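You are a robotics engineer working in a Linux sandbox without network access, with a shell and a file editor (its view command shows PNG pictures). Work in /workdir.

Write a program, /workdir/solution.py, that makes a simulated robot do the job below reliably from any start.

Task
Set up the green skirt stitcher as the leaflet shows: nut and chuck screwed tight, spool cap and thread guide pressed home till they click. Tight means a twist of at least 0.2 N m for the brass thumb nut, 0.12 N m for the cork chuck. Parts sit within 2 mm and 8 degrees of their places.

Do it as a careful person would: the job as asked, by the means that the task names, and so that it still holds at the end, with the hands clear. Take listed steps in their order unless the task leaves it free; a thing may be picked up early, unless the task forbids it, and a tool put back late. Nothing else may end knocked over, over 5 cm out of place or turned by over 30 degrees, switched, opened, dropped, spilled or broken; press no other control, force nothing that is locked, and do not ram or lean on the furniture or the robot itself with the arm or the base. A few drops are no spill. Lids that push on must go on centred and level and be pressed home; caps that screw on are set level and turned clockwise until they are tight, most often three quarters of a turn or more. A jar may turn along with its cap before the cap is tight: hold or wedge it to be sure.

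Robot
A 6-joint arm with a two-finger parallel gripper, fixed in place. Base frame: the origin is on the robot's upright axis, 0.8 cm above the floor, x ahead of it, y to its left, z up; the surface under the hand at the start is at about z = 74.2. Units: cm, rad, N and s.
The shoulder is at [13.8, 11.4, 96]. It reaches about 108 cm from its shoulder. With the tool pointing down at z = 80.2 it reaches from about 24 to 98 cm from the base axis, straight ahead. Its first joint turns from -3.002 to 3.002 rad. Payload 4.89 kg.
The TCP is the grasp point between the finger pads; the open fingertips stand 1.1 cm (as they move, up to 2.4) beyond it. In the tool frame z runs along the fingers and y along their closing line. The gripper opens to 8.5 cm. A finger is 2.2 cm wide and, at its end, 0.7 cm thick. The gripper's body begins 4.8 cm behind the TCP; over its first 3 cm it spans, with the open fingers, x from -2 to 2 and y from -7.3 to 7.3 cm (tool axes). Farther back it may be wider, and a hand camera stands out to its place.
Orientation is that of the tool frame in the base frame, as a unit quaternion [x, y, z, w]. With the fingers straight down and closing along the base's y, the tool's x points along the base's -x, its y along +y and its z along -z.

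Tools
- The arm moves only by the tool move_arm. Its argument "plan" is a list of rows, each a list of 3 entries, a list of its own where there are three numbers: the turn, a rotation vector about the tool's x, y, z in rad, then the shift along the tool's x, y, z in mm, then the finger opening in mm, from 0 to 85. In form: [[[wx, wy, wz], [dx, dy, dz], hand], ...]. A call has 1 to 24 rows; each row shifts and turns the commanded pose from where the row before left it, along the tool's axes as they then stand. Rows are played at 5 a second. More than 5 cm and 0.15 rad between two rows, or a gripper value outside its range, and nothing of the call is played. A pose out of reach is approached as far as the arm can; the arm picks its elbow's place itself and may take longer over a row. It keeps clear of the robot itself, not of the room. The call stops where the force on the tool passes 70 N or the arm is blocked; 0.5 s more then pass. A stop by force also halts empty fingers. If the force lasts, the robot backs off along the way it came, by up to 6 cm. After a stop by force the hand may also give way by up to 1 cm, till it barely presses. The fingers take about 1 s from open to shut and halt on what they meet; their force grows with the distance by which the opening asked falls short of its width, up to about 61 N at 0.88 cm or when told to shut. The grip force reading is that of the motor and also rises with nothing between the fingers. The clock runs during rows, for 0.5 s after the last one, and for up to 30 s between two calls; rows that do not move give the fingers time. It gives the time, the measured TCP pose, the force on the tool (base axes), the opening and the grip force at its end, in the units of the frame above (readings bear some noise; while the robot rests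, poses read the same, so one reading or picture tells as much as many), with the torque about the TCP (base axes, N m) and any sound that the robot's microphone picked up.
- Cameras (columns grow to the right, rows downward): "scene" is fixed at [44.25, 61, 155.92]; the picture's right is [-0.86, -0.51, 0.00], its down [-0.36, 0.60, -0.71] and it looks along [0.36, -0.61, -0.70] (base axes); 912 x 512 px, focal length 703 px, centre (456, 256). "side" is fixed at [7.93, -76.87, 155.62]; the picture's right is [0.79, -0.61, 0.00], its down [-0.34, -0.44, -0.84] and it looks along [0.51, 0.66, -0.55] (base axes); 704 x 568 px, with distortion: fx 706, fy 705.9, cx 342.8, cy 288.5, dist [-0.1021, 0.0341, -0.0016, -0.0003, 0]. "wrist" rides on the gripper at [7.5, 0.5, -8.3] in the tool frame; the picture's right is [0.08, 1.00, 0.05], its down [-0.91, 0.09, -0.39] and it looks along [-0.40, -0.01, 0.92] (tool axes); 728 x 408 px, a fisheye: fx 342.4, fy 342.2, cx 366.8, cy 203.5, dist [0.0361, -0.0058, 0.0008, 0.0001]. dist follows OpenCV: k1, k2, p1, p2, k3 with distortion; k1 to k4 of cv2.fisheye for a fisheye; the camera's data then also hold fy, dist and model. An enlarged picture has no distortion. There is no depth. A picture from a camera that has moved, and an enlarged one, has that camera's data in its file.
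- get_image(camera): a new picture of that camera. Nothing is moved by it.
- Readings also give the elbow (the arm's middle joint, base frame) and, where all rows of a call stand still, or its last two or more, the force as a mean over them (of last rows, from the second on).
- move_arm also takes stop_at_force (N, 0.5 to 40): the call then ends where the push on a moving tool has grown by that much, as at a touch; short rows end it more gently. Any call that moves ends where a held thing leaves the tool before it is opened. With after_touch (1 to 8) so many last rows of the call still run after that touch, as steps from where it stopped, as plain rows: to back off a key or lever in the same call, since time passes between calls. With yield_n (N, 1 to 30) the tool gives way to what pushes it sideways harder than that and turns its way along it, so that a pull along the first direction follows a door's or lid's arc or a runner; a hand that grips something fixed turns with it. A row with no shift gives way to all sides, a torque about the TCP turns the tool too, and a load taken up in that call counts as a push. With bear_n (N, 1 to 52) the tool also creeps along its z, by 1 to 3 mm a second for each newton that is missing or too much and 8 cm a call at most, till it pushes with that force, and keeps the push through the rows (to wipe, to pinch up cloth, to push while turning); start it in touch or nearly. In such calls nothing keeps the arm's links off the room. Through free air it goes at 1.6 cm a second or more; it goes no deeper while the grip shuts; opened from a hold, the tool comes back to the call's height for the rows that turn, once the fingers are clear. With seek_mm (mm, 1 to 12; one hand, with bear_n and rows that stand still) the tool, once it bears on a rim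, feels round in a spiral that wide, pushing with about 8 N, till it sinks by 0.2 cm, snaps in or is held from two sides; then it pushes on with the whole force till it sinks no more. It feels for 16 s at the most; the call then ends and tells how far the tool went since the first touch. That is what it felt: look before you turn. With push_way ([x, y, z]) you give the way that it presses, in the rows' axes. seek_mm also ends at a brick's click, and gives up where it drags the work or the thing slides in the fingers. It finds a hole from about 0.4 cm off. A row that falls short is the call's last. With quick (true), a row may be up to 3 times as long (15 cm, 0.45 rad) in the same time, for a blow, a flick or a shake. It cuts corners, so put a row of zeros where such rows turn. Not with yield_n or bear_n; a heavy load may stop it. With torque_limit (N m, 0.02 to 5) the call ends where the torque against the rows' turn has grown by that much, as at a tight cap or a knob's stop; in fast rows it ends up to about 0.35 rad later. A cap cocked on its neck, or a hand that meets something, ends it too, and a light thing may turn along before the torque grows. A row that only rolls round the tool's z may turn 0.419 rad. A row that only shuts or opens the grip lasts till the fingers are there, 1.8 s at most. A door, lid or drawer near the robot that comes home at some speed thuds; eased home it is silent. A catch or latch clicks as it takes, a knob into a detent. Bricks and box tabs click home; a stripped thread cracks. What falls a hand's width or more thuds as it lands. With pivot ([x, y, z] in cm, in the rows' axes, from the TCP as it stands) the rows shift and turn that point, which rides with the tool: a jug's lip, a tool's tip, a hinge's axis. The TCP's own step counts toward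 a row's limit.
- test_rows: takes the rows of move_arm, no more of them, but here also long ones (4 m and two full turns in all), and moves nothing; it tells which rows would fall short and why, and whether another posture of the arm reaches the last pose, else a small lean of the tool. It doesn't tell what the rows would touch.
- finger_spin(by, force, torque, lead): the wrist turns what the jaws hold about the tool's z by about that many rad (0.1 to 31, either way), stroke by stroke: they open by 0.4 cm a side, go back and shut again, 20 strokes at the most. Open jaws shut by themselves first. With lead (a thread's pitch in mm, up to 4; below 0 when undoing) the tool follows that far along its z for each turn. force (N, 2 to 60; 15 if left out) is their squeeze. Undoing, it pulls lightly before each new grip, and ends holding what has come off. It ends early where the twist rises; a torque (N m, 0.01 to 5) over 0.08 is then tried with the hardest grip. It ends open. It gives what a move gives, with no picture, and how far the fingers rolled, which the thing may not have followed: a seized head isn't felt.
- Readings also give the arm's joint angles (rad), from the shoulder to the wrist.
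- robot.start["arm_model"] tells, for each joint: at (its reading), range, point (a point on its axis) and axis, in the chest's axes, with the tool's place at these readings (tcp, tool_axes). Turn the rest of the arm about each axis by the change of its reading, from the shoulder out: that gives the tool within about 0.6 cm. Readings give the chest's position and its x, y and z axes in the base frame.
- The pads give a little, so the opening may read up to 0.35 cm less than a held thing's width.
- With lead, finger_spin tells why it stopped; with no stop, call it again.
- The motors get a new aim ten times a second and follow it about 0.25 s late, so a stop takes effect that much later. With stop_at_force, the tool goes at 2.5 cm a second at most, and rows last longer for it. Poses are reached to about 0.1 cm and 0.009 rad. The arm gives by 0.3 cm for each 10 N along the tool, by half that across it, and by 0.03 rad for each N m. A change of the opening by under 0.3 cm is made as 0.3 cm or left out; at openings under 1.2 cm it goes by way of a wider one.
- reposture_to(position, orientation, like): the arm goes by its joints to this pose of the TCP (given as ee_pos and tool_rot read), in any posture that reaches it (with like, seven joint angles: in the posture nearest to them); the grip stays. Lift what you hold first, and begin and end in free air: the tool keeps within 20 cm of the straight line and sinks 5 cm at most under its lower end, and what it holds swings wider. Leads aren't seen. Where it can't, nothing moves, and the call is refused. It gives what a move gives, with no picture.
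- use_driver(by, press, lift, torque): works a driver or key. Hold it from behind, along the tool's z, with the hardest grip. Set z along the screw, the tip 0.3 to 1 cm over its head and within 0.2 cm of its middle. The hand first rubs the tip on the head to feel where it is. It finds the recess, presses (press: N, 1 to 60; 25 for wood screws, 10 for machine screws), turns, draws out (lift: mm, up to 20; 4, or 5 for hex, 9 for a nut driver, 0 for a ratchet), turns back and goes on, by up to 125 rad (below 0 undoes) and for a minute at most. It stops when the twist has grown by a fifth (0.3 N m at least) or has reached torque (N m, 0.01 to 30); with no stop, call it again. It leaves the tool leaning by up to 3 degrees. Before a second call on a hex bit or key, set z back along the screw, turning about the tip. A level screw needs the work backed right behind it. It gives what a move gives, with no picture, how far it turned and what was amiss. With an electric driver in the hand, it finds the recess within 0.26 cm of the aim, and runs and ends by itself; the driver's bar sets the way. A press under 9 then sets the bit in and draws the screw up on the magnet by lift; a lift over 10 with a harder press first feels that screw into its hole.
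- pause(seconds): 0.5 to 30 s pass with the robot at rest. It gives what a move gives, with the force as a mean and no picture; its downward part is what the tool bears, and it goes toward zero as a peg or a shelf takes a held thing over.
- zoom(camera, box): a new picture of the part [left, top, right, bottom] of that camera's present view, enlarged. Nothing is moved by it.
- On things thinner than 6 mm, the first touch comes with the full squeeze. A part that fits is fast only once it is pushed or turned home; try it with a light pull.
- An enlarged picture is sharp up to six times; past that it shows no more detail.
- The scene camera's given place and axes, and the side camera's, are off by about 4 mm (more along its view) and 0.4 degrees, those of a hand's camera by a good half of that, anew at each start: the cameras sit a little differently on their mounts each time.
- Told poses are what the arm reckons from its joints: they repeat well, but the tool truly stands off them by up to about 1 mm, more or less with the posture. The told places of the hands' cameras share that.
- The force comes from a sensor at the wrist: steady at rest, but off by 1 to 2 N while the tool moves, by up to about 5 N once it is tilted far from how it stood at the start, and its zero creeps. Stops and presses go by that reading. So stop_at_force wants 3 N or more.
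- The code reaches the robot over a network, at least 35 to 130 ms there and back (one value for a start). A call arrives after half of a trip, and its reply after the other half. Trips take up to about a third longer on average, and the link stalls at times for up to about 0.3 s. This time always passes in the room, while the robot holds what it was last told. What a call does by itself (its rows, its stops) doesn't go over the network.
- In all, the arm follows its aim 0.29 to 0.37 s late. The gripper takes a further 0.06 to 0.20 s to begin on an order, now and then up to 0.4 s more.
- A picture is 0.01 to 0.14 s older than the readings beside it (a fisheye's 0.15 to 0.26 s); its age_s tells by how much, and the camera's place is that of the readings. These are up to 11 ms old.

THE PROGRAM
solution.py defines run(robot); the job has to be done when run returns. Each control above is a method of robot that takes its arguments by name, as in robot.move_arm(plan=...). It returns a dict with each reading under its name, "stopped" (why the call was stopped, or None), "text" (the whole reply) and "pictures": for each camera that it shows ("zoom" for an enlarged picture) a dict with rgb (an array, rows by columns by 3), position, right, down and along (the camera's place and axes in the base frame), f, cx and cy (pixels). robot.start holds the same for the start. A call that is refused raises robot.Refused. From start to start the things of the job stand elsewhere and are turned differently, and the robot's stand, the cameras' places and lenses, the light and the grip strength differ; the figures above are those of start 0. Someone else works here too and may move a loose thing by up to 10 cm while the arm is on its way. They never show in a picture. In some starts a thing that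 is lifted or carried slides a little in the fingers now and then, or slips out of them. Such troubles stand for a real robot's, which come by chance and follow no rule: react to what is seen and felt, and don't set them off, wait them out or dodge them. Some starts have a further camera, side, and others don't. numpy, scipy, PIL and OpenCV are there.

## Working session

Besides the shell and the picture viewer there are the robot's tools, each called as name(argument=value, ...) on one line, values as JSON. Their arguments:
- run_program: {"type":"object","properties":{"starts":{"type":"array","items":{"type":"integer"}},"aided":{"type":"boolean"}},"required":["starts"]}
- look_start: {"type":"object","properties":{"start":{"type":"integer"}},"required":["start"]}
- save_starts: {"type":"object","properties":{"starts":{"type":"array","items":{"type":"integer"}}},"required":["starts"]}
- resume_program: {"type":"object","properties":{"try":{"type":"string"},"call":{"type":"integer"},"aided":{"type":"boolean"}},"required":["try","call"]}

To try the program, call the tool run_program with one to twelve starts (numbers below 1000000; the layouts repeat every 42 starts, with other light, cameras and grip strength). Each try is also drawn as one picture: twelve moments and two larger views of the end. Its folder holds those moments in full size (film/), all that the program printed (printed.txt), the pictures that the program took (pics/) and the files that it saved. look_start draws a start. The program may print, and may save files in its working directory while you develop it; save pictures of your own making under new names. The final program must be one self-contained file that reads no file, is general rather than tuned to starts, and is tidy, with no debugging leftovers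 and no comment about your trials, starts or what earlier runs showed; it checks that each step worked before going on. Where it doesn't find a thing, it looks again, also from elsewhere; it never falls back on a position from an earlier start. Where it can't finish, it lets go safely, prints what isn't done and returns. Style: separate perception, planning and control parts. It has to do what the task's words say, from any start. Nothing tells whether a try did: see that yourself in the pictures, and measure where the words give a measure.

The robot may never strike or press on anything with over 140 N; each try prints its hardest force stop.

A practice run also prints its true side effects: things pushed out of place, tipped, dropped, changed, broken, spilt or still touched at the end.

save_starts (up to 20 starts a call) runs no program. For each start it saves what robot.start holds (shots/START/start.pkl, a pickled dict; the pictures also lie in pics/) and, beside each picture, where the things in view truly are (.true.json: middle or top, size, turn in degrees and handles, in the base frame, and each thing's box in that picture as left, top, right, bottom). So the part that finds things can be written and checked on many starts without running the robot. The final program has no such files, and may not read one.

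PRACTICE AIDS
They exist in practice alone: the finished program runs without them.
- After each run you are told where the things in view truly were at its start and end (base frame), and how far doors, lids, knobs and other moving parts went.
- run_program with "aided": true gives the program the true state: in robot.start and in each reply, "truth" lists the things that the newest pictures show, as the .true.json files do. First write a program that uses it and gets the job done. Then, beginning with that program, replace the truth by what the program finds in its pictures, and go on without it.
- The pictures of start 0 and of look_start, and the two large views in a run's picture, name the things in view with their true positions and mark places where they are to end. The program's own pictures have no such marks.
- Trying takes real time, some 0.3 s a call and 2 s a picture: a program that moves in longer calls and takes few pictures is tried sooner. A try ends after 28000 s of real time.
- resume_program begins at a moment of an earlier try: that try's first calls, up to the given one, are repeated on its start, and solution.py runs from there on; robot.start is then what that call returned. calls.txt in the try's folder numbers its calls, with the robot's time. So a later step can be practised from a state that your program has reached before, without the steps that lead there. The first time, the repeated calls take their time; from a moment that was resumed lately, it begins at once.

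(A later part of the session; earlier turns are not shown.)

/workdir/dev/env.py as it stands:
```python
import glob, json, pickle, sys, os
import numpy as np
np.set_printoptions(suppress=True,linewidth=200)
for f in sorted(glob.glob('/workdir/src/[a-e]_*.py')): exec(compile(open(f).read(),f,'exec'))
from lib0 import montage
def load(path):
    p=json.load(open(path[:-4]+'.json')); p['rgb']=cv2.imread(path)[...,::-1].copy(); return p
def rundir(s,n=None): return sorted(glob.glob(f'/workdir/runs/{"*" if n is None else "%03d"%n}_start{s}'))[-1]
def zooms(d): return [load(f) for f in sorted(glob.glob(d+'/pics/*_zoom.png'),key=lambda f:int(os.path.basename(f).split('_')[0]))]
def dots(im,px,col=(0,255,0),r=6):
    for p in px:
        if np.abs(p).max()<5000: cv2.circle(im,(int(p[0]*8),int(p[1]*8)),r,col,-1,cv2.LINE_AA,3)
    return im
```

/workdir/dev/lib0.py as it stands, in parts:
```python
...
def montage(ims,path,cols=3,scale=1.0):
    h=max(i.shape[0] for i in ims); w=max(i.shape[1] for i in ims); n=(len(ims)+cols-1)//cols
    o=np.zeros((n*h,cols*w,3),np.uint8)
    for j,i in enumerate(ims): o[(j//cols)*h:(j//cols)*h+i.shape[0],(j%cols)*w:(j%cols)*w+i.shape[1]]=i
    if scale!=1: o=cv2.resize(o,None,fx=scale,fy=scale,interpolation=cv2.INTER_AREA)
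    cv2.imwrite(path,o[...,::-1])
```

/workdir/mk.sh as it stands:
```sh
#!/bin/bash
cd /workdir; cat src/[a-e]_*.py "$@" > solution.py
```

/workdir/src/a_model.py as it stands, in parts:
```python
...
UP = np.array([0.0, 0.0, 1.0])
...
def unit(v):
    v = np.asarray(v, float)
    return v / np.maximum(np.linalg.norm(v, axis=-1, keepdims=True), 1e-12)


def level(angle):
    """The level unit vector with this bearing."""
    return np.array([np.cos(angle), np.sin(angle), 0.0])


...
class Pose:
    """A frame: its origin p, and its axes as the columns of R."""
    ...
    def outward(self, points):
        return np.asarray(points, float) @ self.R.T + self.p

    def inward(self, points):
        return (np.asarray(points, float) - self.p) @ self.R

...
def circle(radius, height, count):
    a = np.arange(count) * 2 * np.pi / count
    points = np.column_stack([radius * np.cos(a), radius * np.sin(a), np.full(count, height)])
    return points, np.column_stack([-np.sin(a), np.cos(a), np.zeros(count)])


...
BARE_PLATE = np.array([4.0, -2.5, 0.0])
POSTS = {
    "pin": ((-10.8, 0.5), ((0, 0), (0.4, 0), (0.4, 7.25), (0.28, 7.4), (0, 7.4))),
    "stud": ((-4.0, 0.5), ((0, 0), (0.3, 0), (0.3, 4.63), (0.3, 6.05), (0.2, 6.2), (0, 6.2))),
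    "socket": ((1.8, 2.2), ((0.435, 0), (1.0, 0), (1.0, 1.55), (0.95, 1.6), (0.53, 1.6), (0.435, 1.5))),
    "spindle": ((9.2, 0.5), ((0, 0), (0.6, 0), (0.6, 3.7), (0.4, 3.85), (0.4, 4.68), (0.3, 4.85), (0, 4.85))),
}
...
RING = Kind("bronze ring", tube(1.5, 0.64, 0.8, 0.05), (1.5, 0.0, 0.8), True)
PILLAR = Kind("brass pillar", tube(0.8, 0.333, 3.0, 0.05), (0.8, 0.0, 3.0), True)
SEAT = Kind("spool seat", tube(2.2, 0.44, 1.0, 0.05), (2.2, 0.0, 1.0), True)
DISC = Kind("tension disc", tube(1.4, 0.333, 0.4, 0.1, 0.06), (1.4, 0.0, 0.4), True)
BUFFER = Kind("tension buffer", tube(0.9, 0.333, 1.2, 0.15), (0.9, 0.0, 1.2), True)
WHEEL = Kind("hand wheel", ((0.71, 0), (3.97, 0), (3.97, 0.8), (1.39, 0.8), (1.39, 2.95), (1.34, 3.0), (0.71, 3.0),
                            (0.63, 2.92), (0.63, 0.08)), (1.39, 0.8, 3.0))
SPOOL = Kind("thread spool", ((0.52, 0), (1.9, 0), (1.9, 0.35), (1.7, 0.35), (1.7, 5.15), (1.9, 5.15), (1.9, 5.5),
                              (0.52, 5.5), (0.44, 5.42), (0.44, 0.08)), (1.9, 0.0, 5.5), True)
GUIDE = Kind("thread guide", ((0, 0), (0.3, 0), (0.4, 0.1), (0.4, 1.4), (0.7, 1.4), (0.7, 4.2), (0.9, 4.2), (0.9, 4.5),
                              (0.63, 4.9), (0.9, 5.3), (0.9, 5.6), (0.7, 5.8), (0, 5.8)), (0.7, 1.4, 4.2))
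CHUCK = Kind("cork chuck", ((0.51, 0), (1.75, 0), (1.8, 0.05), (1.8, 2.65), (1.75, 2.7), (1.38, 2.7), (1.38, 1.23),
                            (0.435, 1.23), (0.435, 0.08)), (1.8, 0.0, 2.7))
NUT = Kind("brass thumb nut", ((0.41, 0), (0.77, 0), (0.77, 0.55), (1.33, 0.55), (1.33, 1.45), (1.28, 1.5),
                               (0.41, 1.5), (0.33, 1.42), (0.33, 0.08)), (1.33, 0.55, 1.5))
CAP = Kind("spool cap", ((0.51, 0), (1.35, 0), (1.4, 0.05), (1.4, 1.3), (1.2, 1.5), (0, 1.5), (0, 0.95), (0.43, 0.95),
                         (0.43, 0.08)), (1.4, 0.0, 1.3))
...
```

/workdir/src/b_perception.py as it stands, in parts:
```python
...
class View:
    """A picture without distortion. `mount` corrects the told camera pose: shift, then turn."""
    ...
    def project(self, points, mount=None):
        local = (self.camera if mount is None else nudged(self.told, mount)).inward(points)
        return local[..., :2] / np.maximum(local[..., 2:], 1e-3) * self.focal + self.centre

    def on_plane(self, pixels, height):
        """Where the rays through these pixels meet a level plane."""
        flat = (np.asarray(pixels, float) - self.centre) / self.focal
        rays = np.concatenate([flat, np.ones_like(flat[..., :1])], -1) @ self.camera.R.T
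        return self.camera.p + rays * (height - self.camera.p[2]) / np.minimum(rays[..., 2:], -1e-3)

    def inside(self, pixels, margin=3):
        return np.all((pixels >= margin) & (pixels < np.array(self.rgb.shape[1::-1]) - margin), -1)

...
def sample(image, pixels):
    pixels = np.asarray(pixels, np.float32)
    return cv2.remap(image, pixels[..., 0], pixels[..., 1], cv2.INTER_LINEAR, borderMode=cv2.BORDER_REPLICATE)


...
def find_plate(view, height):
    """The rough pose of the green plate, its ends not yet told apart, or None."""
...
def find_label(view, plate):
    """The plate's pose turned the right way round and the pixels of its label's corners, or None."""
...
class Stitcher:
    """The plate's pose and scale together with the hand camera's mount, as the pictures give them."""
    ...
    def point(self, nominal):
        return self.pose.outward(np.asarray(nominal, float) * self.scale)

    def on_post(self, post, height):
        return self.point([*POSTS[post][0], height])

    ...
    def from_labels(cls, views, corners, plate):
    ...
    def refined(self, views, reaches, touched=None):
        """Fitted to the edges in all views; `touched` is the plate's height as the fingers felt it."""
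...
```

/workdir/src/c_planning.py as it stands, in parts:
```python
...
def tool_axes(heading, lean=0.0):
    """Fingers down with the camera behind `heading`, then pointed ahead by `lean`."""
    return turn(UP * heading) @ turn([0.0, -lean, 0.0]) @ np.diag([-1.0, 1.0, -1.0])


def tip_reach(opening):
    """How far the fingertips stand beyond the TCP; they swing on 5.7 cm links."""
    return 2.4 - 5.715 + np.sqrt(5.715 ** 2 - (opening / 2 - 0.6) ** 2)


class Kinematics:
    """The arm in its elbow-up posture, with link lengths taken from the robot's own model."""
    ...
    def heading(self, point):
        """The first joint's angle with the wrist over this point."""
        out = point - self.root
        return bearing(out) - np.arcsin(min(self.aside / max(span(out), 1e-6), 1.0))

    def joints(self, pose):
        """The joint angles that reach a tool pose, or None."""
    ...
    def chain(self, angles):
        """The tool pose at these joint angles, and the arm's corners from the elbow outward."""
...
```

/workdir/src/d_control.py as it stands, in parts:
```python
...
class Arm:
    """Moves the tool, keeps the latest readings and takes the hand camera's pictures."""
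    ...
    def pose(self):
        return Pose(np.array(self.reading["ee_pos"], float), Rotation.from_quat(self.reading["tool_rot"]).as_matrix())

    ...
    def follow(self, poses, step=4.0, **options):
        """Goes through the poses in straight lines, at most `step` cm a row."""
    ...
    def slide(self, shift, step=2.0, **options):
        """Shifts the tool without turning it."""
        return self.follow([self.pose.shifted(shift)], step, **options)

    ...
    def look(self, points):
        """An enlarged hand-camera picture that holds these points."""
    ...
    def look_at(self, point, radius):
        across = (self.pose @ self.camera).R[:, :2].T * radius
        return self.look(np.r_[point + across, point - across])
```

```bash
cd /workdir && cut -c1-230 runs/013_start19/log.txt
```

```text
push t 566.7 p [67.62 10.   83.17] j6 0.079 F [2.4, 0.9, 2.6] T [0.05, 0.01, 0.01] w 3.4 gf 38.8 stop  {}
push t 567.5 p [67.62 10.   83.17] j6 0.079 F [2.5, 1.4, 4.5] T [-0.06, 0.06, 0.01] w 3.4 gf 39.0 stop  {}
   TRUE [([67.6, 10.0, 81.4], 37.0, 0, [80.0, 82.7])]
stroke t 570.9 p [67.55  9.97 83.11] j6 2.679 F [-1.6, -1.2, 5.4] T [0.13, -0.04, 0.0] w 3.4 gf 38.8 stop  {}
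   TRUE [([67.6, 10.0, 81.3], -112.0, 0, [80.0, 82.6])]
regrip t 578.6 p [67.57  9.96 82.84] j6 -2.117 F [-0.4, -0.5, 0.2] T [0.07, -0.08, -0.03] w 3.44 gf 42.2 stop  {'mean force': [-0.2, -0.31, 0.21]}
stroke t 584.9 p [67.59  9.99 82.73] j6 2.684 F [2.9, 1.1, -2.8] T [0.05, -0.12, -0.02] w 3.44 gf 41.8 stop  {}
   TRUE [([67.6, 10.0, 81.2], -26.0, 0, [79.9, 82.5])]
regrip t 593.5 p [67.56 10.01 82.72] j6 -2.119 F [-0.3, -0.2, 0.8] T [0.04, -0.07, -0.02] w 3.48 gf 45.5 stop  {'mean force': [0.13, -0.03, 0.54]}
stroke t 600.2 p [67.56 10.   82.63] j6 2.681 F [0.0, -1.0, -2.4] T [0.14, -0.04, -0.02] w 3.48 gf 45.1 stop  {}
   TRUE [([67.6, 10.0, 81.1], 59.0, 0, [79.8, 82.4])]
regrip t 608.2 p [67.58 10.02 82.64] j6 -2.119 F [-0.3, -0.5, 0.5] T [0.08, -0.04, -0.02] w 3.52 gf 48.2 stop  {'mean force': [-0.18, -0.54, 0.5]}
stroke t 614.6 p [67.58  9.99 82.54] j6 2.677 F [-0.3, -0.6, 0.2] T [0.08, -0.05, -0.02] w 3.52 gf 48.1 stop  {}
   TRUE [([67.6, 10.0, 81.0], 144.0, 0, [79.7, 82.3])]
regrip t 622.6 p [67.55  9.99 82.54] j6 -2.117 F [0.2, -0.1, 0.5] T [0.01, 0.03, -0.03] w 3.52 gf 42.0 stop  {'mean force': [0.21, -0.01, 0.55]}
stroke t 624.3 p [67.57 10.01 82.53] j6 -1.321 F [0.0, -0.2, 0.2] T [0.12, -0.03, -0.09] w 3.52 gf 42.5 stop stopped in row 6: the torque grew by the amount asked; the commanded pose is now the measured one {'stopped in row 6': 't
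   TRUE [([67.6, 10.0, 81.0], 104.0, 0, [79.7, 82.3])]
time: 624.3
ee_pos: [67.57, 10.01, 82.53]
tool_rot: [-0.592, 0.806, 0.0, -0.002]
wrist_force: [0.0, -0.2, 0.2]
wrist_torque: [0.12, -0.03, -0.09]
gripper_width: 3.52
gripper_force: 42.5
joint angles: [-0.054, 0.532, 0.0, 1.759, 2.29, 1.573, -1.321]
elbow: [27.58, -0.5, 132.6]
joints allow a turn about the tool's z of: [4.363, -1.745]
chest position: [-0.02, -0.0, 96.01]
chest axes: [[1.0, 0.0, 0.0], [0.0, 1.0, 0.0], [0.0, 0.0, 1.0]]
stopped in row 6: the torque grew by the amount asked; the commanded pose is now the measured one
twist t 625.3 p [67.57 10.01 82.53] j6 -1.293 F [-0.4, -0.8, 0.7] T [0.14, -0.06, 0.08] w 3.52 gf 42.3 stop  {}
twist t 626.2 p [67.57 10.01 82.53] j6 -1.251 F [0.0, -0.4, 0.6] T [0.04, -0.02, 0.11] w 3.52 gf 42.6 stop  {}
twist t 627.0 p [67.57 10.01 82.53] j6 -1.21 F [0.1, -1.0, -0.4] T [0.12, 0.0, 0.1] w 3.52 gf 42.2 stop  {}
twist t 627.9 p [67.57 10.01 82.53] j6 -1.175 F [0.1, -0.9, 0.2] T [0.11, 0.0, 0.1] w 3.52 gf 42.3 stop  {}
twist t 628.8 p [67.58 10.02 82.52] j6 -1.148 F [0.2, 0.1, 0.3] T [-0.01, -0.03, 0.58] w 3.52 gf 42.2 stop  {}
twist t 629.7 p [67.59 10.03 82.52] j6 -1.101 F [-0.3, -0.7, 0.3] T [0.1, -0.09, 0.5] w 3.52 gf 42.1 stop  {}
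twist t 630.5 p [67.6  10.03 82.53] j6 -1.061 F [-0.4, -0.3, 0.7] T [0.04, -0.11, 0.43] w 3.48 gf 40.3 stop  {}
twist t 631.4 p [67.6  10.04 82.53] j6 -1.018 F [-0.1, -0.3, 0.5] T [0.03, -0.05, 0.38] w 3.48 gf 38.9 stop  {}
twist t 632.3 p [67.58 10.01 82.53] j6 -0.977 F [-0.3, -0.5, 0.6] T [0.01, -0.05, 0.24] w 3.44 gf 38.3 stop  {}
twist t 633.2 p [67.59 10.02 82.53] j6 -0.951 F [0.4, 0.1, 0.1] T [-0.02, -0.02, 0.66] w 3.4 gf 37.2 stop  {}
   TRUE [([67.6, 10.0, 81.0], 95.0, 0, [79.7, 82.3])]
twist t 635.8 p [67.6  10.03 82.53] j6 -0.892 F [2.3, -0.8, 0.2] T [0.17, -0.11, 1.41] w 3.44 gf 72.0 stop  {}
twist t 636.9 p [67.59 10.01 82.53] j6 -0.815 F [2.2, -0.5, 0.5] T [0.08, -0.08, 1.43] w 3.48 gf 73.5 stop  {}
twist t 638.0 p [67.63 10.03 82.52] j6 -0.726 F [0.3, -0.9, 1.0] T [0.07, -0.06, 1.24] w 3.52 gf 73.9 stop  {}
twist t 639.0 p [67.61 10.01 82.52] j6 -0.642 F [0.4, -0.9, 0.4] T [0.11, -0.05, 1.0] w 3.52 gf 73.4 stop  {}
twist t 640.1 p [67.62 10.01 82.52] j6 -0.552 F [0.0, -0.8, 0.3] T [0.08, -0.05, 0.76] w 3.48 gf 74.2 stop  {}
twist t 641.2 p [67.63 10.01 82.53] j6 -0.464 F [-0.1, -0.9, 0.2] T [0.1, -0.06, 0.45] w 3.44 gf 72.5 stop  {}
twist t 642.3 p [67.65 10.01 82.53] j6 -0.403 F [0.4, -1.3, 0.2] T [0.1, -0.05, 1.07] w 3.4 gf 71.8 stop  {}
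twist t 643.3 p [67.62 10.   82.53] j6 -0.342 F [0.5, -1.1, 0.7] T [0.09, 0.0, 1.64] w 3.44 gf 72.8 stop  {}
twist t 644.4 p [67.65 10.   82.52] j6 -0.248 F [0.3, -1.5, 0.9] T [0.09, -0.04, 1.33] w 3.48 gf 74.0 stop  {}
twist t 645.5 p [67.59  9.99 82.52] j6 -0.168 F [0.9, -0.8, 0.4] T [0.08, -0.01, 1.13] w 3.52 gf 73.9 stop  {}
twist t 646.6 p [67.59  9.99 82.51] j6 -0.077 F [0.0, -1.2, 0.7] T [0.1, -0.02, 0.89] w 3.52 gf 73.8 stop  {}
twist t 647.7 p [67.59  9.99 82.52] j6 0.01 F [0.0, -0.8, 1.0] T [0.05, -0.02, 0.64] w 3.48 gf 73.6 stop  {}
twist t 648.8 p [67.6   9.99 82.52] j6 0.087 F [0.0, -0.8, 0.2] T [0.04, -0.02, 0.75] w 3.44 gf 72.3 stop  {}
twist t 649.8 p [67.61  9.98 82.52] j6 0.148 F [-0.1, -2.1, 0.6] T [0.14, -0.04, 1.37] w 3.4 gf 71.4 stop  {}
   TRUE [([67.6, 10.0, 81.0], 95.0, 0, [79.7, 82.3])]
```

```bash
cd /workdir
cat > dev/c5.py <<'E'

import pickle,builtins
LOG=open('log.txt','w')
np.set_printoptions(suppress=True,linewidth=200)
def print(*a): builtins.print(*a,file=LOG,flush=True)
def run(robot):
    arm=Arm(robot); kin=Kinematics(robot.start); seen={}
    def go(pose):
        a,b=np.delete(arm.reading['joint angles'],2),kin.joints(pose)
        n=int(np.abs(b-a).max()/0.4)+1
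        arm.follow([kin.chain(a+(b-a)*(i+1)/n)[0] for i in range(n)])
        for t in arm.reading.get('truth',[]): seen[(t['name'],tuple(t['centre']))]=t
    plate=find_plate(View(robot.start['pictures']['scene']),76.4)
    h=kin.heading(plate.p); views=[]; corners=[]
    rim=np.array([[sx*17,sy*8,0] for sx in(-1,1) for sy in(-1,1)])
    P=plate.p+UP*22
    for y in (0,1.6,-1.6):
        go(Pose(P,tool_axes(h+y))); v=arm.look(plate.outward(rim))
        if y==0: plate=find_plate(v,76.4)
        plate2,c=find_label(v,plate); views.append(v); corners.append(c)
    st=Stitcher.from_labels(views,corners,plate2)
    st,m=st.refined(views,(8,5,3,2))
    arm.opening=2.0
    go(Pose(st.point(BARE_PLATE)+UP*13,tool_axes(st.values[3]+np.pi/2)))
    arm.slide(-UP*8.5); ok=arm.slide(-UP*3.6,0.16,stop_at_force=4)
    touched=arm.pose.p[2]-tip_reach(arm.width)
    arm.slide(UP*11); arm.opening=8.5
    st,m=st.refined(views,(3,2),touched); arm.mount=st.mount
    for name in POSTS:
        H=Stitcher.POST_SHAPES[name].height
        for y in ((0,) if name!='stud' else (0,2.0,-2.0)):
            go(Pose(st.on_post(name,12),tool_axes(h+y))); views.append(arm.look_at(st.on_post(name,H/2),6))
    st,m=st.refined(views,(10,6,3,2),touched); arm.mount=st.mount
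    def scan(T,dist,slant0,radius):
        for slant in np.arange(slant0,1.2,0.05):
            hd=kin.heading(T); R=tool_axes(hd,slant-0.3); eye=T+dist*(UP*np.cos(slant)-level(hd)*np.sin(slant))
            ps=[Pose(eye-R@arm.camera.p+tool_axes(hd,slant)@level(a)*dist*.08,R) for a in (0,2.1,4.2)]; qs=[kin.joints(p) for p in ps]
            if all(q is not None and q[2]>0.4 for q in qs): break
        for p in ps: go(p); arm.look_at(T,radius)
    for u,v in [(-34,-15),(-34,13),(-11,13),(-11,-15),(11,-15),(11,13),(34,13),(34,-15)]:
        scan(st.pose.outward([u,v,-1.6]),46,0.25,23)
    for t in robot.start['truth']: seen[(t['name'],tuple(t['centre']))]=t
    names={k.name for k in (RING,PILLAR,SEAT,DISC,BUFFER,WHEEL,SPOOL,GUIDE,CHUCK,NUT,CAP)}|{'steel washer','rubber foot','feather holder'}
    order=sorted([t for t in seen.values() if t['name'] in names and abs(st.pose.inward(t['centre'])[0])<50],key=lambda t:st.pose.inward(t['centre'])[0])
    for t in order: scan(np.array(t['centre']),26,0.25,10)
    pickle.dump(dict(values=st.values,touched=touched,truth=list(seen.values()),order=order,start={k:v for k,v in robot.start.items() if k!='pictures'}),open('log.pkl','wb'))
E
./mk.sh dev/c5.py
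```

```text
(no output)
```

run_program(starts=[0,3,5,8,13,14,15,18], aided=true)

```text
start 0: the program ran to its end; ended at 247 s after 221 calls; force stops 0; side effects: none; picture: runs/014_start0/film.png
truly, at the start (base frame, cm): spool seat middle [99.3, 1.6, 74.7], turned -141.0 degrees; thread spool middle [103.0, 34.1, 76.9], turned -14.0 degrees; brass pillar middle [90.0, 7.7, 75.7], turned 135.0 degrees; tension disc middle [70.8, -15.2, 76.2], turned 77.0 degrees; tension disc middle [70.7, -21.6, 76.2], turned -101.0 degrees; tension buffer middle [57.6, -14.8, 74.8], turned 166.0 degrees; bronze ring middle [69.6, 10.2, 74.6], turned 180.0 degrees; hand wheel middle [88.5, 25.0, 75.7], turned 179.0 degrees; spool cap middle [65.0, -0.4, 74.9], turned 60.0 degrees; brass thumb nut middle [74.6, -27.6, 74.9], turned -14.0 degrees; thread guide middle [81.4, -21.8, 75.8], turned 123.0 degrees; cork chuck middle [67.5, 17.1, 75.5], turned -127.0 degrees; yellow disc middle [57.5, -23.7, 76.1], turned 46.0 degrees; steel washer middle [62.7, -28.7, 76.1], turned 46.0 degrees; peg board middle [63.2, -29.1, 75.4], turned -134.0 degrees; red disc middle [67.9, -33.7, 76.1], turned 46.0 degrees
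truly, at the end (base frame, cm): spool seat middle [99.3, 1.6, 74.7], turned -141.0 degrees; thread spool middle [103.0, 34.1, 76.9], turned -14.0 degrees; brass pillar middle [90.0, 7.7, 75.7], turned 135.0 degrees; tension disc middle [70.8, -15.2, 76.2], turned 77.0 degrees; tension disc middle [70.7, -21.6, 76.2], turned -101.0 degrees; tension buffer middle [57.6, -14.8, 74.8], turned 166.0 degrees; bronze ring middle [69.6, 10.2, 74.6], turned 180.0 degrees; hand wheel middle [88.5, 25.0, 75.7], turned 179.0 degrees; spool cap middle [65.0, -0.4, 74.9], turned 60.0 degrees; brass thumb nut middle [74.6, -27.6, 74.9], turned -14.0 degrees; thread guide middle [81.4, -21.8, 75.8], turned 123.0 degrees; cork chuck middle [67.5, 17.1, 75.5], turned -127.0 degrees; steel washer middle [62.7, -28.7, 76.1], turned 46.0 degrees; red disc middle [67.9, -33.7, 76.1], turned 46.0 degrees; peg board middle [63.2, -29.1, 75.4], turned -134.0 degrees; yellow disc middle [57.5, -23.7, 76.1], turned 46.0 degrees

start 3: the program ran to its end; ended at 248 s after 221 calls; force stops 0; side effects: none; picture: runs/014_start3/film.png
truly, at the start (base frame, cm): spool seat middle [8.4, 74.1, 75.9], turned -4.0 degrees; thread spool middle [25.4, 52.0, 78.2], turned 88.0 degrees; brass pillar middle [64.3, 73.4, 76.9], turned 136.0 degrees; tension disc middle [64.1, 47.2, 77.4], turned -173.0 degrees; tension disc middle [70.6, 45.7, 77.4], turned -31.0 degrees; tension buffer middle [48.1, 72.2, 76.0], turned -89.0 degrees; bronze ring middle [34.9, 71.9, 75.8], turned 117.0 degrees; hand wheel middle [24.3, 68.7, 76.9], turned -117.0 degrees; spool cap middle [36.6, 34.7, 76.1], turned 121.0 degrees; brass thumb nut middle [43.3, 46.4, 76.1], turned 40.0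 degrees; thread guide middle [44.3, 66.0, 76.2], turned 51.0 degrees; cork chuck middle [36.6, 65.2, 76.8], turned -145.0 degrees; yellow disc middle [76.6, 28.7, 77.3], turned 157.0 degrees
truly, at the end (base frame, cm): spool seat middle [8.4, 74.1, 75.9], turned -4.0 degrees; thread spool middle [25.4, 52.0, 78.2], turned 88.0 degrees; brass pillar middle [64.3, 73.4, 76.9], turned 136.0 degrees; tension disc middle [64.1, 47.2, 77.4], turned -173.0 degrees; tension disc middle [70.6, 45.7, 77.4], turned -31.0 degrees; tension buffer middle [48.1, 72.2, 76.0], turned -89.0 degrees; bronze ring middle [34.9, 71.9, 75.8], turned 117.0 degrees; hand wheel middle [24.3, 68.7, 76.9], turned -117.0 degrees; spool cap middle [36.6, 34.7, 76.1], turned 121.0 degrees; brass thumb nut middle [43.3, 46.4, 76.1], turned 40.0 degrees; thread guide middle [44.3, 66.0, 76.2], turned 51.0 degrees; cork chuck middle [36.6, 65.2, 76.8], turned -145.0 degrees; steel washer middle [79.4, 35.3, 77.3], turned 157.0 degrees; yellow disc middle [76.6, 28.7, 77.3], turned 157.0 degrees; peg board middle [79.6, 35.9, 76.6], turned -23.0 degrees; red disc middle [82.2, 42.0, 77.3], turned 157.0 degrees

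start 5: the program ran to its end; ended at 239 s after 221 calls; force stops 0; side effects: none; picture: runs/014_start5/film.png
truly, at the start (base frame, cm): spool seat middle [61.4, 31.6, 74.6], turned 25.0 degrees; thread spool middle [60.8, 58.9, 76.7], turned 95.0 degrees; brass pillar middle [93.6, 21.4, 75.5], turned -21.0 degrees; tension disc middle [73.9, 8.9, 76.0], turned 101.0 degrees; tension disc middle [73.3, 2.8, 76.0], turned -90.0 degrees; tension buffer middle [92.0, 34.6, 74.7], turned -7.0 degrees; bronze ring middle [89.8, 40.1, 74.5], turned 139.0 degrees; hand wheel middle [81.8, 64.8, 75.5], turned -79.0 degrees; spool cap middle [68.8, 55.4, 74.8], turned -176.0 degrees; brass thumb nut middle [80.6, 42.3, 75.1], turned -65.0 degrees; thread guide middle [66.9, -2.6, 74.8], turned 176.0 degrees; cork chuck middle [88.8, 50.4, 75.4], turned 9.0 degrees
truly, at the end (base frame, cm): spool seat middle [61.4, 31.6, 74.6], turned 25.0 degrees; thread spool middle [60.8, 58.9, 76.7], turned 95.0 degrees; brass pillar middle [93.6, 21.4, 75.5], turned -21.0 degrees; tension disc middle [73.9, 8.9, 76.0], turned 101.0 degrees; tension disc middle [73.3, 2.8, 76.0], turned -90.0 degrees; tension buffer middle [92.0, 34.6, 74.7], turned -7.0 degrees; bronze ring middle [89.8, 40.1, 74.5], turned 139.0 degrees; hand wheel middle [81.8, 64.8, 75.5], turned -79.0 degrees; spool cap middle [68.8, 55.4, 74.8], turned -176.0 degrees; brass thumb nut middle [80.6, 42.3, 75.1], turned -65.0 degrees; thread guide middle [66.9, -2.6, 74.8], turned 176.0 degrees; cork chuck middle [88.8, 50.4, 75.4], turned 9.0 degrees; steel washer middle [67.9, -9.2, 76.0], turned 97.0 degrees; red disc middle [74.9, -8.4, 76.0], turned 97.0 degrees; peg board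 middle [68.4, -9.2, 75.3], turned -83.0 degrees; yellow disc middle [60.8, -10.1, 76.0], turned 97.0 degrees

start 8: the program ran to its end; ended at 246 s after 222 calls; force stops 0; side effects: none; picture: runs/014_start8/film.png
truly, at the start (base frame, cm): spool seat middle [65.6, 58.6, 76.0], turned 79.0 degrees; thread spool middle [56.2, 47.5, 78.3], turned -93.0 degrees; brass pillar middle [79.3, 43.0, 77.0], turned -11.0 degrees; tension disc middle [65.3, 15.5, 77.5], turned -108.0 degrees; tension disc middle [64.8, 8.9, 77.5], turned -79.0 degrees; tension buffer middle [59.8, 33.1, 76.1], turned 179.0 degrees; bronze ring middle [85.7, 45.3, 75.9], turned -89.0 degrees; hand wheel middle [53.5, 57.4, 77.0], turned 115.0 degrees; spool cap middle [73.3, 61.2, 76.2], turned 147.0 degrees; brass thumb nut middle [74.9, 14.9, 77.1], turned 76.0 degrees; thread guide middle [65.4, 3.5, 76.6], turned -138.0 degrees; cork chuck middle [91.9, 59.1, 76.9], turned -50.0 degrees; steel washer middle [58.7, -3.2, 77.3], turned 71.0 degrees; yellow disc middle [52.1, -0.9, 77.3], turned 71.0 degrees; red disc middle [65.3, -5.5, 77.3], turned 71.0 degrees; peg board middle [59.3, -3.4, 76.6], turned -109.0 degrees
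truly, at the end (base frame, cm): spool seat middle [65.6, 58.6, 76.0], turned 79.0 degrees; thread spool middle [56.2, 47.5, 78.3], turned -93.0 degrees; brass pillar middle [79.3, 43.0, 77.0], turned -11.0 degrees; tension disc middle [65.3, 15.5, 77.5], turned -108.0 degrees; tension disc middle [64.8, 8.9, 77.5], turned -79.0 degrees; tension buffer middle [59.8, 33.1, 76.1], turned 179.0 degrees; bronze ring middle [85.7, 45.3, 75.9], turned -89.0 degrees; hand wheel middle [53.5, 57.4, 77.0], turned 115.0 degrees; spool cap middle [73.3, 61.2, 76.2], turned 147.0 degrees; brass thumb nut middle [74.9, 14.9, 77.1], turned 76.0 degrees; thread guide middle [65.4, 3.5, 76.6], turned -138.0 degrees; cork chuck middle [91.9, 59.1, 76.9], turned -50.0 degrees; steel washer middle [58.7, -3.2, 77.3], turned 71.0 degrees; red disc middle [65.3, -5.5, 77.3], turned 71.0 degrees; peg board middle [59.3, -3.4, 76.6], turned -109.0 degrees; yellow disc middle [52.1, -0.9, 77.3], turned 71.0 degrees

start 13: the program ran to its end; ended at 250 s after 222 calls; force stops 0; side effects: none; picture: runs/014_start13/film.png
truly, at the start (base frame, cm): spool seat middle [35.2, 48.0, 75.2], turned 94.0 degrees; thread spool middle [47.5, 79.7, 77.4], turned 30.0 degrees; brass pillar middle [63.3, 47.7, 76.2], turned 140.0 degrees; tension disc middle [76.5, 49.8, 76.7], turned 5.0 degrees; tension disc middle [82.8, 50.3, 76.7], turned -9.0 degrees; tension buffer middle [52.3, 76.4, 75.3], turned 47.0 degrees; bronze ring middle [22.1, 84.4, 75.1], turned -79.0 degrees; hand wheel middle [35.5, 83.7, 76.2], turned -63.0 degrees; spool cap middle [24.2, 55.3, 75.4], turned 30.0 degrees; brass thumb nut middle [44.0, 52.4, 75.4], turned 62.0 degrees; thread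 guide middle [81.9, 73.0, 75.5], turned 109.0 degrees; cork chuck middle [40.1, 68.7, 76.0], turned -99.0 degrees
truly, at the end (base frame, cm): spool seat middle [35.2, 48.0, 75.2], turned 94.0 degrees; thread spool middle [47.5, 79.7, 77.4], turned 30.0 degrees; brass pillar middle [63.3, 47.7, 76.2], turned 140.0 degrees; tension disc middle [76.5, 49.8, 76.7], turned 5.0 degrees; tension disc middle [82.8, 50.3, 76.7], turned -9.0 degrees; tension buffer middle [52.3, 76.4, 75.3], turned 47.0 degrees; bronze ring middle [22.1, 84.4, 75.1], turned -79.0 degrees; hand wheel middle [35.5, 83.7, 76.2], turned -63.0 degrees; spool cap middle [24.2, 55.3, 75.4], turned 30.0 degrees; brass thumb nut middle [44.0, 52.4, 75.4], turned 62.0 degrees; thread guide middle [81.9, 73.0, 75.5], turned 109.0 degrees; cork chuck middle [40.1, 68.7, 76.0], turned -99.0 degrees; steel washer middle [91.9, 40.2, 76.6], turned 158.0 degrees; yellow disc middle [89.1, 33.5, 76.6], turned 158.0 degrees; peg board middle [92.1, 40.8, 75.9], turned -22.0 degrees; red disc middle [94.6, 46.9, 76.6], turned 158.0 degrees

start 14: the program ran to its end; ended at 246 s after 221 calls; force stops 0; side effects: none; picture: runs/014_start14/film.png
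truly, at the start (base frame, cm): spool seat middle [74.7, 57.4, 75.8], turned -147.0 degrees; thread spool middle [63.7, 46.8, 78.1], turned 96.0 degrees; brass pillar middle [72.6, -5.4, 76.8], turned 55.0 degrees; tension disc middle [58.0, 4.2, 77.4], turned -87.0 degrees; tension disc middle [59.1, -2.1, 77.4], turned -67.0 degrees; tension buffer middle [80.5, 32.3, 75.9], turned 147.0 degrees; bronze ring middle [80.6, 38.3, 75.7], turned 74.0 degrees; hand wheel middle [74.8, 45.6, 76.8], turned 12.0 degrees; spool cap middle [47.9, 46.5, 76.1], turned 45.0 degrees; brass thumb nut middle [82.9, 11.1, 76.1], turned 128.0 degrees; thread guide middle [87.2, 21.2, 76.1], turned -76.0 degrees; cork chuck middle [87.9, 49.7, 76.7], turned 37.0 degrees
truly, at the end (base frame, cm): spool seat middle [74.7, 57.4, 75.8], turned -147.0 degrees; thread spool middle [63.7, 46.8, 78.1], turned 96.0 degrees; brass pillar middle [72.6, -5.4, 76.8], turned 55.0 degrees; tension disc middle [58.0, 4.2, 77.4], turned -87.0 degrees; tension disc middle [59.1, -2.1, 77.4], turned -67.0 degrees; tension buffer middle [80.5, 32.3, 75.9], turned 147.0 degrees; bronze ring middle [80.6, 38.3, 75.7], turned 74.0 degrees; hand wheel middle [74.8, 45.6, 76.8], turned 12.0 degrees; spool cap middle [47.9, 46.5, 76.1], turned 45.0 degrees; brass thumb nut middle [82.9, 11.1, 76.1], turned 128.0 degrees; thread guide middle [87.2, 21.2, 76.1], turned -76.0 degrees; cork chuck middle [87.9, 49.7, 76.7], turned 37.0 degrees; steel washer middle [52.7, -15.5, 77.2], turned 82.0 degrees; red disc middle [59.7, -16.5, 77.3], turned 82.0 degrees; peg board middle [53.2, -15.6, 76.5], turned -98.0 degrees; yellow disc middle [45.6, -14.5, 77.3], turned 82.0 degrees

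start 15: the program ran to its end; ended at 241 s after 221 calls; force stops 0; side effects: none; picture: runs/014_start15/film.png
truly, at the start (base frame, cm): spool seat middle [81.8, 5.3, 74.6], turned -33.0 degrees; thread spool middle [63.9, 30.6, 77.0], turned -53.0 degrees; brass pillar middle [53.4, 9.4, 75.7], turned 35.0 degrees; tension disc middle [60.0, -10.7, 76.2], turned -95.0 degrees; tension disc middle [60.4, -17.4, 76.2], turned -93.0 degrees; tension buffer middle [86.0, -12.7, 74.7], turned 84.0 degrees; bronze ring middle [54.9, 15.1, 74.5], turned 1.0 degrees; hand wheel middle [78.0, 31.7, 75.7], turned -49.0 degrees; spool cap middle [81.1, 11.7, 74.9], turned 2.0 degrees; brass thumb nut middle [90.2, -1.7, 74.9], turned 116.0 degrees; thread guide middle [64.6, -12.5, 75.8], turned -125.0 degrees; cork chuck middle [61.0, 3.1, 75.5], turned -118.0 degrees
truly, at the end (base frame, cm): spool seat middle [81.8, 5.3, 74.6], turned -33.0 degrees; thread spool middle [63.9, 30.6, 77.0], turned -53.0 degrees; brass pillar middle [53.4, 9.4, 75.7], turned 35.0 degrees; tension disc middle [60.0, -10.7, 76.2], turned -95.0 degrees; tension disc middle [60.4, -17.4, 76.2], turned -93.0 degrees; tension buffer middle [86.0, -12.7, 74.7], turned 84.0 degrees; bronze ring middle [54.9, 15.1, 74.5], turned 1.0 degrees; hand wheel middle [78.0, 31.7, 75.7], turned -49.0 degrees; spool cap middle [81.1, 11.7, 74.9], turned 2.0 degrees; brass thumb nut middle [90.2, -1.7, 74.9], turned 116.0 degrees; thread guide middle [64.6, -12.5, 75.8], turned -125.0 degrees; cork chuck middle [61.0, 3.1, 75.5], turned -118.0 degrees; steel washer middle [49.3, -27.8, 75.9], turned 65.0 degrees; red disc middle [55.3, -30.7, 75.9], turned 65.0 degrees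; peg board middle [49.8, -28.1, 75.2], turned -115.0 degrees; yellow disc middle [43.3, -25.0, 75.9], turned 65.0 degrees

start 18: the program ran to its end; ended at 244 s after 222 calls; force stops 0; side effects: none; picture: runs/014_start18/film.png
truly, at the start (base frame, cm): spool seat middle [72.3, 20.9, 74.7], turned -49.0 degrees; thread spool middle [103.9, 32.5, 76.8], turned -157.0 degrees; brass pillar middle [90.4, 2.2, 75.6], turned 103.0 degrees; tension disc middle [71.7, -5.6, 76.1], turned 75.0 degrees; tension disc middle [68.5, -10.8, 76.1], turned 50.0 degrees; tension buffer middle [96.1, 4.8, 74.8], turned 140.0 degrees; bronze ring middle [102.8, 15.7, 74.6], turned 142.0 degrees; hand wheel middle [89.6, 35.6, 75.6], turned -53.0 degrees; spool cap middle [84.6, 42.8, 74.9], turned -47.0 degrees; brass thumb nut middle [74.5, 8.5, 74.9], turned 110.0 degrees; thread guide middle [69.8, 1.8, 74.9], turned 102.0 degrees; cork chuck middle [74.4, 26.4, 75.5], turned -149.0 degrees; parts board middle [76.2, -12.0, 75.4], turned -122.0 degrees
truly, at the end (base frame, cm): spool seat middle [72.3, 20.9, 74.7], turned -49.0 degrees; thread spool middle [103.9, 32.5, 76.8], turned -157.0 degrees; brass pillar middle [90.4, 2.2, 75.6], turned 103.0 degrees; tension disc middle [71.7, -5.6, 76.1], turned 75.0 degrees; tension disc middle [68.5, -10.8, 76.1], turned 50.0 degrees; tension buffer middle [96.1, 4.8, 74.8], turned 140.0 degrees; bronze ring middle [102.8, 15.7, 74.6], turned 142.0 degrees; hand wheel middle [89.6, 35.6, 75.6], turned -53.0 degrees; spool cap middle [84.6, 42.8, 74.9], turned -47.0 degrees; brass thumb nut middle [74.5, 8.5, 74.9], turned 110.0 degrees; thread guide middle [69.8, 1.8, 74.9], turned 102.0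 degrees; cork chuck middle [74.4, 26.4, 75.5], turned -149.0 degrees; steel washer middle [58.6, -23.9, 76.0], turned 89.0 degrees; red disc middle [65.5, -24.1, 76.1], turned 89.0 degrees; peg board middle [59.2, -23.9, 75.3], turned -91.0 degrees; yellow disc middle [51.6, -23.8, 76.1], turned 89.0 degrees
```

```bash
cd /workdir && cat >> dev/env.py <<'E'
def dataset(s,n=14):
    d=rundir(s,n); L=pickle.load(open(d+'/log.pkl','rb')); st=Stitcher(L['values']); z=[View(p,st.mount) for p in zooms(d)]
    return L,st,z[:9],[z[9+3*i:12+3*i] for i in range(8)],[z[33+3*i:36+3*i] for i in range(len(L['order']))]
def cloudmap(st,P,k=9,top=12):
    Q=st.pose.inward(P); Q[:,2]=P[:,2]-st.table; Q=Q[np.argsort(Q[:,2])]
    im=np.full((76*k,130*k,3),255,np.uint8); c=cv2.applyColorMap((np.sqrt(np.clip(Q[:,2]/top,0,1))*255).astype(np.uint8)[:,None],cv2.COLORMAP_TURBO)[:,0,::-1]
    for q,cc in zip(Q,c): cv2.circle(im,(int((q[0]+65)*k),int((40-q[1])*k)),1,tuple(int(x) for x in cc),-1)
    return im
E
cat > /tmp/t.py <<'E'
import sys,time; sys.path.insert(0,'dev')
from env import *
def relief(views, table, top):
    first = views[0]
    details = [cv2.GaussianBlur(v.tone,(0,0),0.8) - cv2.GaussianBlur(v.tone, (0, 0), 2.5) for v in views]
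    grey = np.linalg.norm(details[0],axis=-1)
    energy = cv2.blur(grey,(5,5))
    rows, cols = np.nonzero(energy[::4, ::4] > 0.025)
    pixels = 4.0*np.column_stack([cols, rows])
    window = np.stack(np.meshgrid(*[np.arange(-4,5,2)]*2),-1).reshape(-1,2)
    patches = pixels[:,None]+window
    own = unit(sample(details[0], patches).reshape(len(pixels),-1))
    ground = first.on_plane(patches, table).astype(np.float32)
    eye = first.camera.p
    base = max(np.linalg.norm(v.camera.p-eye) for v in views)
    H=eye[2]-table
    step = np.median(np.linalg.norm(ground[:,0]-eye,axis=1))/(first.focal*base)
    shares = 1/np.arange(1-3*step, 1/(1-top/H), step*0.8)
    scores=np.zeros((len(shares),len(pixels)),np.float32)
    corners=np.float32([[0,0],[728,0],[728,500],[0,500]])
    pf=patches.astype(np.float32)
    for i,sh in enumerate(shares):
        sc=[]
        for v,dt in zip(views[1:],details[1:]):
            M=cv2.getPerspectiveTransform(corners,v.project(first.on_plane(corners,eye[2]-sh*H)).astype(np.float32))
            px=cv2.perspectiveTransform(pf,M)
            o=cv2.remap(dt,px,None,cv2.INTER_LINEAR).reshape(len(pixels),-1)
            sc.append(np.einsum('ij,ij->i',o,own)/np.sqrt(np.einsum('ij,ij->i',o,o)+1e-3))
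        scores[i]=np.min(sc,0)
    best=scores.argmax(0); sb=scores.max(0)
    rival=np.where(np.abs(np.arange(len(shares))[:,None]-best)>5,scores,-1).max(0)
    good=(sb>0.85)&(1-rival>3*(1-sb))
    P=eye+(ground[:,12]-eye)*shares[best,None]
    return P[good],len(pixels),len(shares)
from scipy.spatial import cKDTree
ims=[]
for s in map(int,sys.argv[1:]):
    L,st,cal,sur,clo=dataset(s); t=time.time()
    R=[relief(v,st.table,25) for v in sur]; print(time.time()-t,[(len(r[0]),r[1],r[2]) for r in R])
    P=np.concatenate([r[0] for r in R]); 
    d=cKDTree(P).query(P,8)[0][:,-1]; print((d>0.8).mean()); P=P[d<0.8]
    ims.append(cloudmap(st,P))
montage(ims,'v/t.png',1)
E
python /tmp/t.py 5 14
```

```text
9.870182275772095 [(1734, 3407, 146), (3135, 5367, 233), (4527, 7535, 190), (1862, 3328, 148), (2333, 3580, 150), (4524, 7674, 164), (4261, 7129, 168), (3266, 4751, 157)]
0.03170579517978317
9.638656854629517 [(2090, 4260, 152), (3952, 6839, 210), (4553, 7637, 158), (2371, 4121, 144), (2090, 3616, 144), (5069, 7519, 156), (4822, 6988, 149), (3305, 4969, 148)]
0.021874557553447544
```

View /workdir/v/t.png

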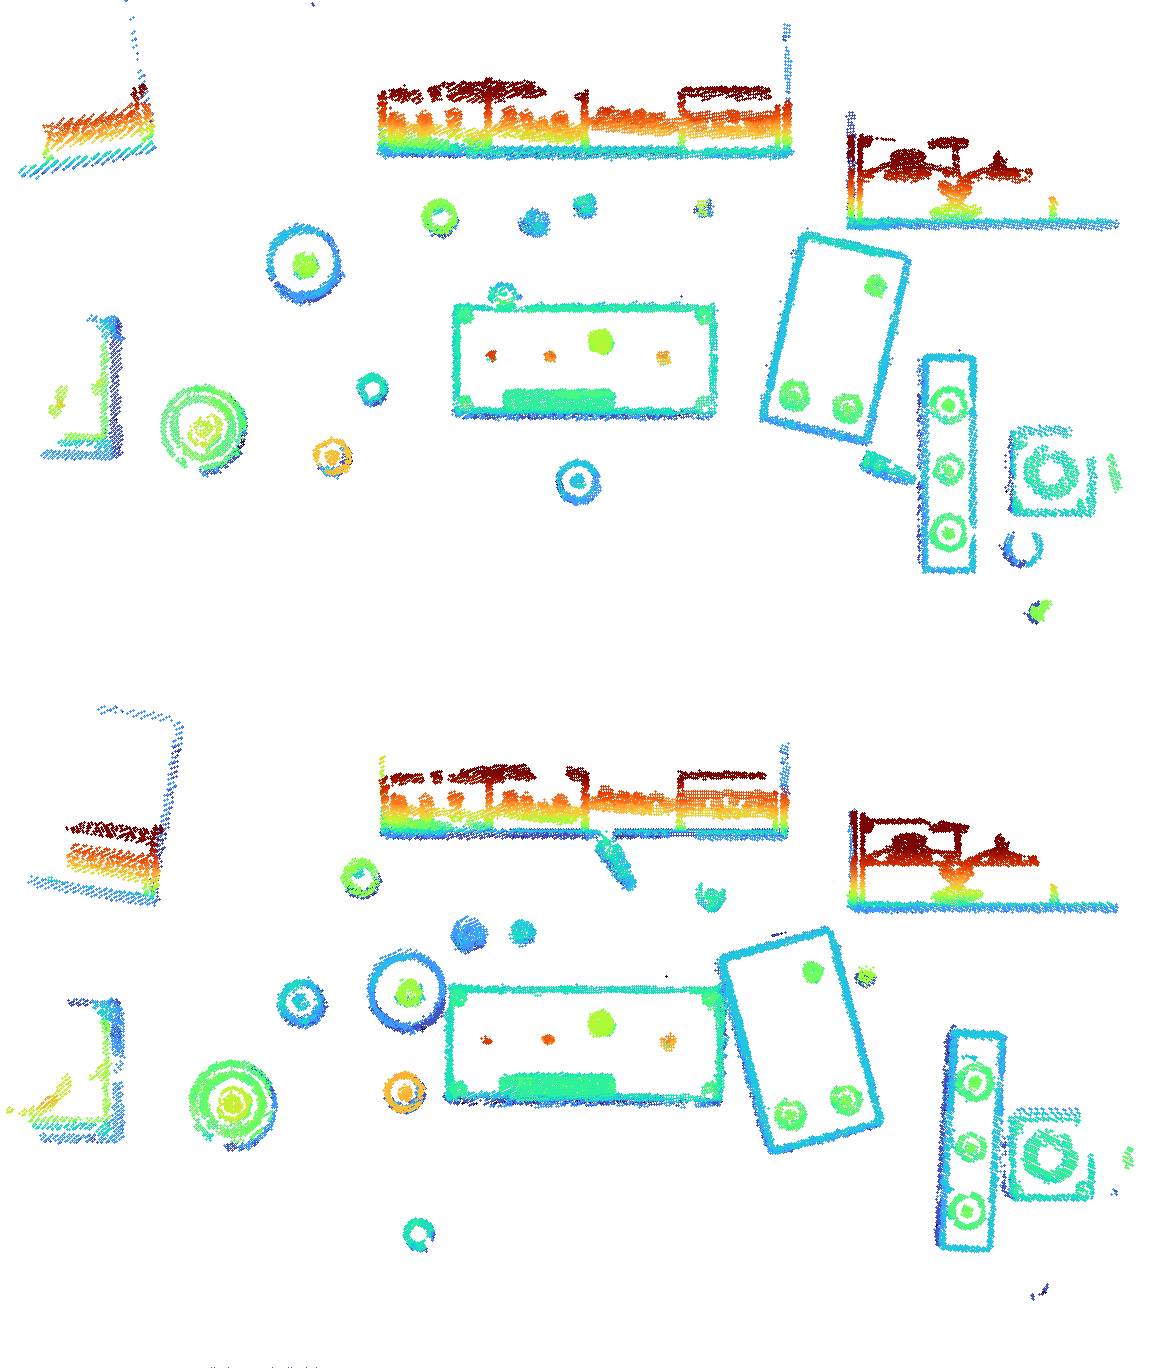

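```bash
cd /workdir && cat > /tmp/t2.py <<'E'
import sys,time; sys.path.insert(0,'dev')
from env import *
K={k.name:k for k in (RING,PILLAR,SEAT,DISC,BUFFER,WHEEL,SPOOL,GUIDE,CHUCK,NUT,CAP)}
rows={}; tiles={}
sets=[(s,14) for s in (0,3,5,8,13,14,15,18)]+[(s,7) for s in (10,12,17,19)]+[(1,6),(2,6)]
for s,n in sets:
    d=rundir(s,n); L=pickle.load(open(d+'/log.pkl','rb')); st=Stitcher(L['values']); z=[View(p,st.mount) for p in zooms(d)]
    g=np.stack(np.meshgrid(np.linspace(-8.8,2.8,60),np.linspace(-5.2,-4,8),[.03]),-1).reshape(8,60,3)
    c=np.concatenate([sample(v.smooth,v.project(st.point(g))).reshape(-1,3) for v in z[:3]]); white=np.percentile(c,75,axis=0)
    def hsv(c):
        h=cv2.cvtColor((c/white).astype(np.float32).reshape(1,-1,3),cv2.COLOR_RGB2HSV)[0]; h[:,0]=(h[:,0]+90)%360-90; return h
    print(s,white.round(),'table',hsv(np.median(z[9].smooth.reshape(-1,3),0)).round(2))
    for t in L['truth']:
        nm=t['name']
        if nm not in K and nm not in('steel washer','rubber foot','feather holder','red disc','yellow disc'): continue
        if t['tilt']>5: continue
        R=t['size'][0]/2; top=np.array(t['centre'])+UP*t['size'][2]/2
        r=R*.72 if nm not in('cork chuck','hand wheel') else R*.88 if nm=='cork chuck' else 1.0
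        P=circle(r,0,24)[0]+top
        for v in z[9:]:
            px=v.project(P)
            if v.inside(px,20).all() and px[:,1].max()<560 and np.linalg.norm(v.camera.p-top)<55:
                rows.setdefault(nm,[]).append(hsv(np.median(sample(v.smooth,px[None])[0],0))[0])
for nm,r in rows.items():
    r=np.array(r); print('%-16s'%nm,len(r),*[np.percentile(r[:,i],[0,3,50,97,100]).round(2 if i else 0) for i in range(3)])
E
python /tmp/t2.py
```

```text
0 [221. 220. 207.] table [[16.48  0.39  0.91]]
3 [254. 254. 254.] table [[36.35  0.35  0.77]]
5 [210. 208. 185.] table [[27.64  0.37  0.8 ]]
8 [228. 212. 197.] table [[40.41  0.34  0.65]]
13 [228. 220. 205.] table [[33.13  0.4   0.81]]
14 [253. 242. 232.] table [[26.8   0.42  0.8 ]]
15 [227. 223. 204.] table [[20.01  0.37  0.86]]
18 [206. 202. 184.] table [[41.62  0.39  0.61]]
10 [229. 201. 185.] table [[28.51  0.39  0.63]]
12 [253. 254. 254.] table [[44.72  0.46  1.  ]]
17 [212. 191. 183.] table [[34.56  0.37  0.75]]
19 [238. 245. 227.] table [[44.82  0.47  0.85]]
1 [218. 219. 223.] table [[44.79  0.54  0.64]]
2 [253. 250. 252.] table [[12.32  0.37  0.8 ]]
spool seat       83 [-88. -54. 225. 250. 255.] [0.02 0.04 0.08 0.13 0.14] [0.22 0.24 0.31 0.42 0.44]
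thread spool     74 [-5. -5.  3.  7.  7.] [0.5  0.51 0.69 0.75 0.81] [0.64 0.67 0.88 1.   1.07]
brass pillar     92 [35. 36. 44. 74. 88.] [0.08 0.14 0.71 0.79 0.82] [0.34 0.43 0.62 1.13 1.2 ]
tension disc     243 [-90. -72. 219. 256. 269.] [0.   0.02 0.1  0.17 0.17] [0.42 0.5  0.75 1.29 1.39]
tension buffer   102 [40. 40. 47. 52. 60.] [0.57 0.71 0.8  0.89 0.9 ] [0.71 0.83 0.95 1.11 1.15]
bronze ring      99 [-59.  14.  21.  28.  35.] [0.03 0.38 0.59 0.65 0.66] [0.46 0.48 0.76 1.12 1.15]
hand wheel       87 [-86. -78. 227. 252. 256.] [0.03 0.04 0.08 0.11 0.13] [0.21 0.25 0.32 0.45 0.47]
spool cap        94 [212. 219. 223. 227. 227.] [0.45 0.52 0.62 0.7  0.72] [0.66 0.73 0.89 1.   1.11]
brass thumb nut  76 [ 37.  37.  44.  90. 211.] [0.01 0.13 0.73 0.79 0.8 ] [0.41 0.46 0.71 1.18 1.29]
cork chuck       85 [18. 18. 24. 33. 41.] [0.57 0.58 0.71 0.78 0.81] [0.7  0.74 0.93 1.02 1.06]
yellow disc      51 [43. 44. 47. 60. 60.] [0.49 0.58 0.79 0.87 0.92] [0.86 0.9  1.05 1.15 1.15]
steel washer     51 [-87. -83. 222. 262. 269.] [0.01 0.07 0.09 0.11 0.11] [0.6  0.65 0.75 0.99 1.01]
red disc         29 [-9. -9. -2.  7.  8.] [0.69 0.7  0.74 0.77 0.78] [0.69 0.74 0.89 1.01 1.03]
```

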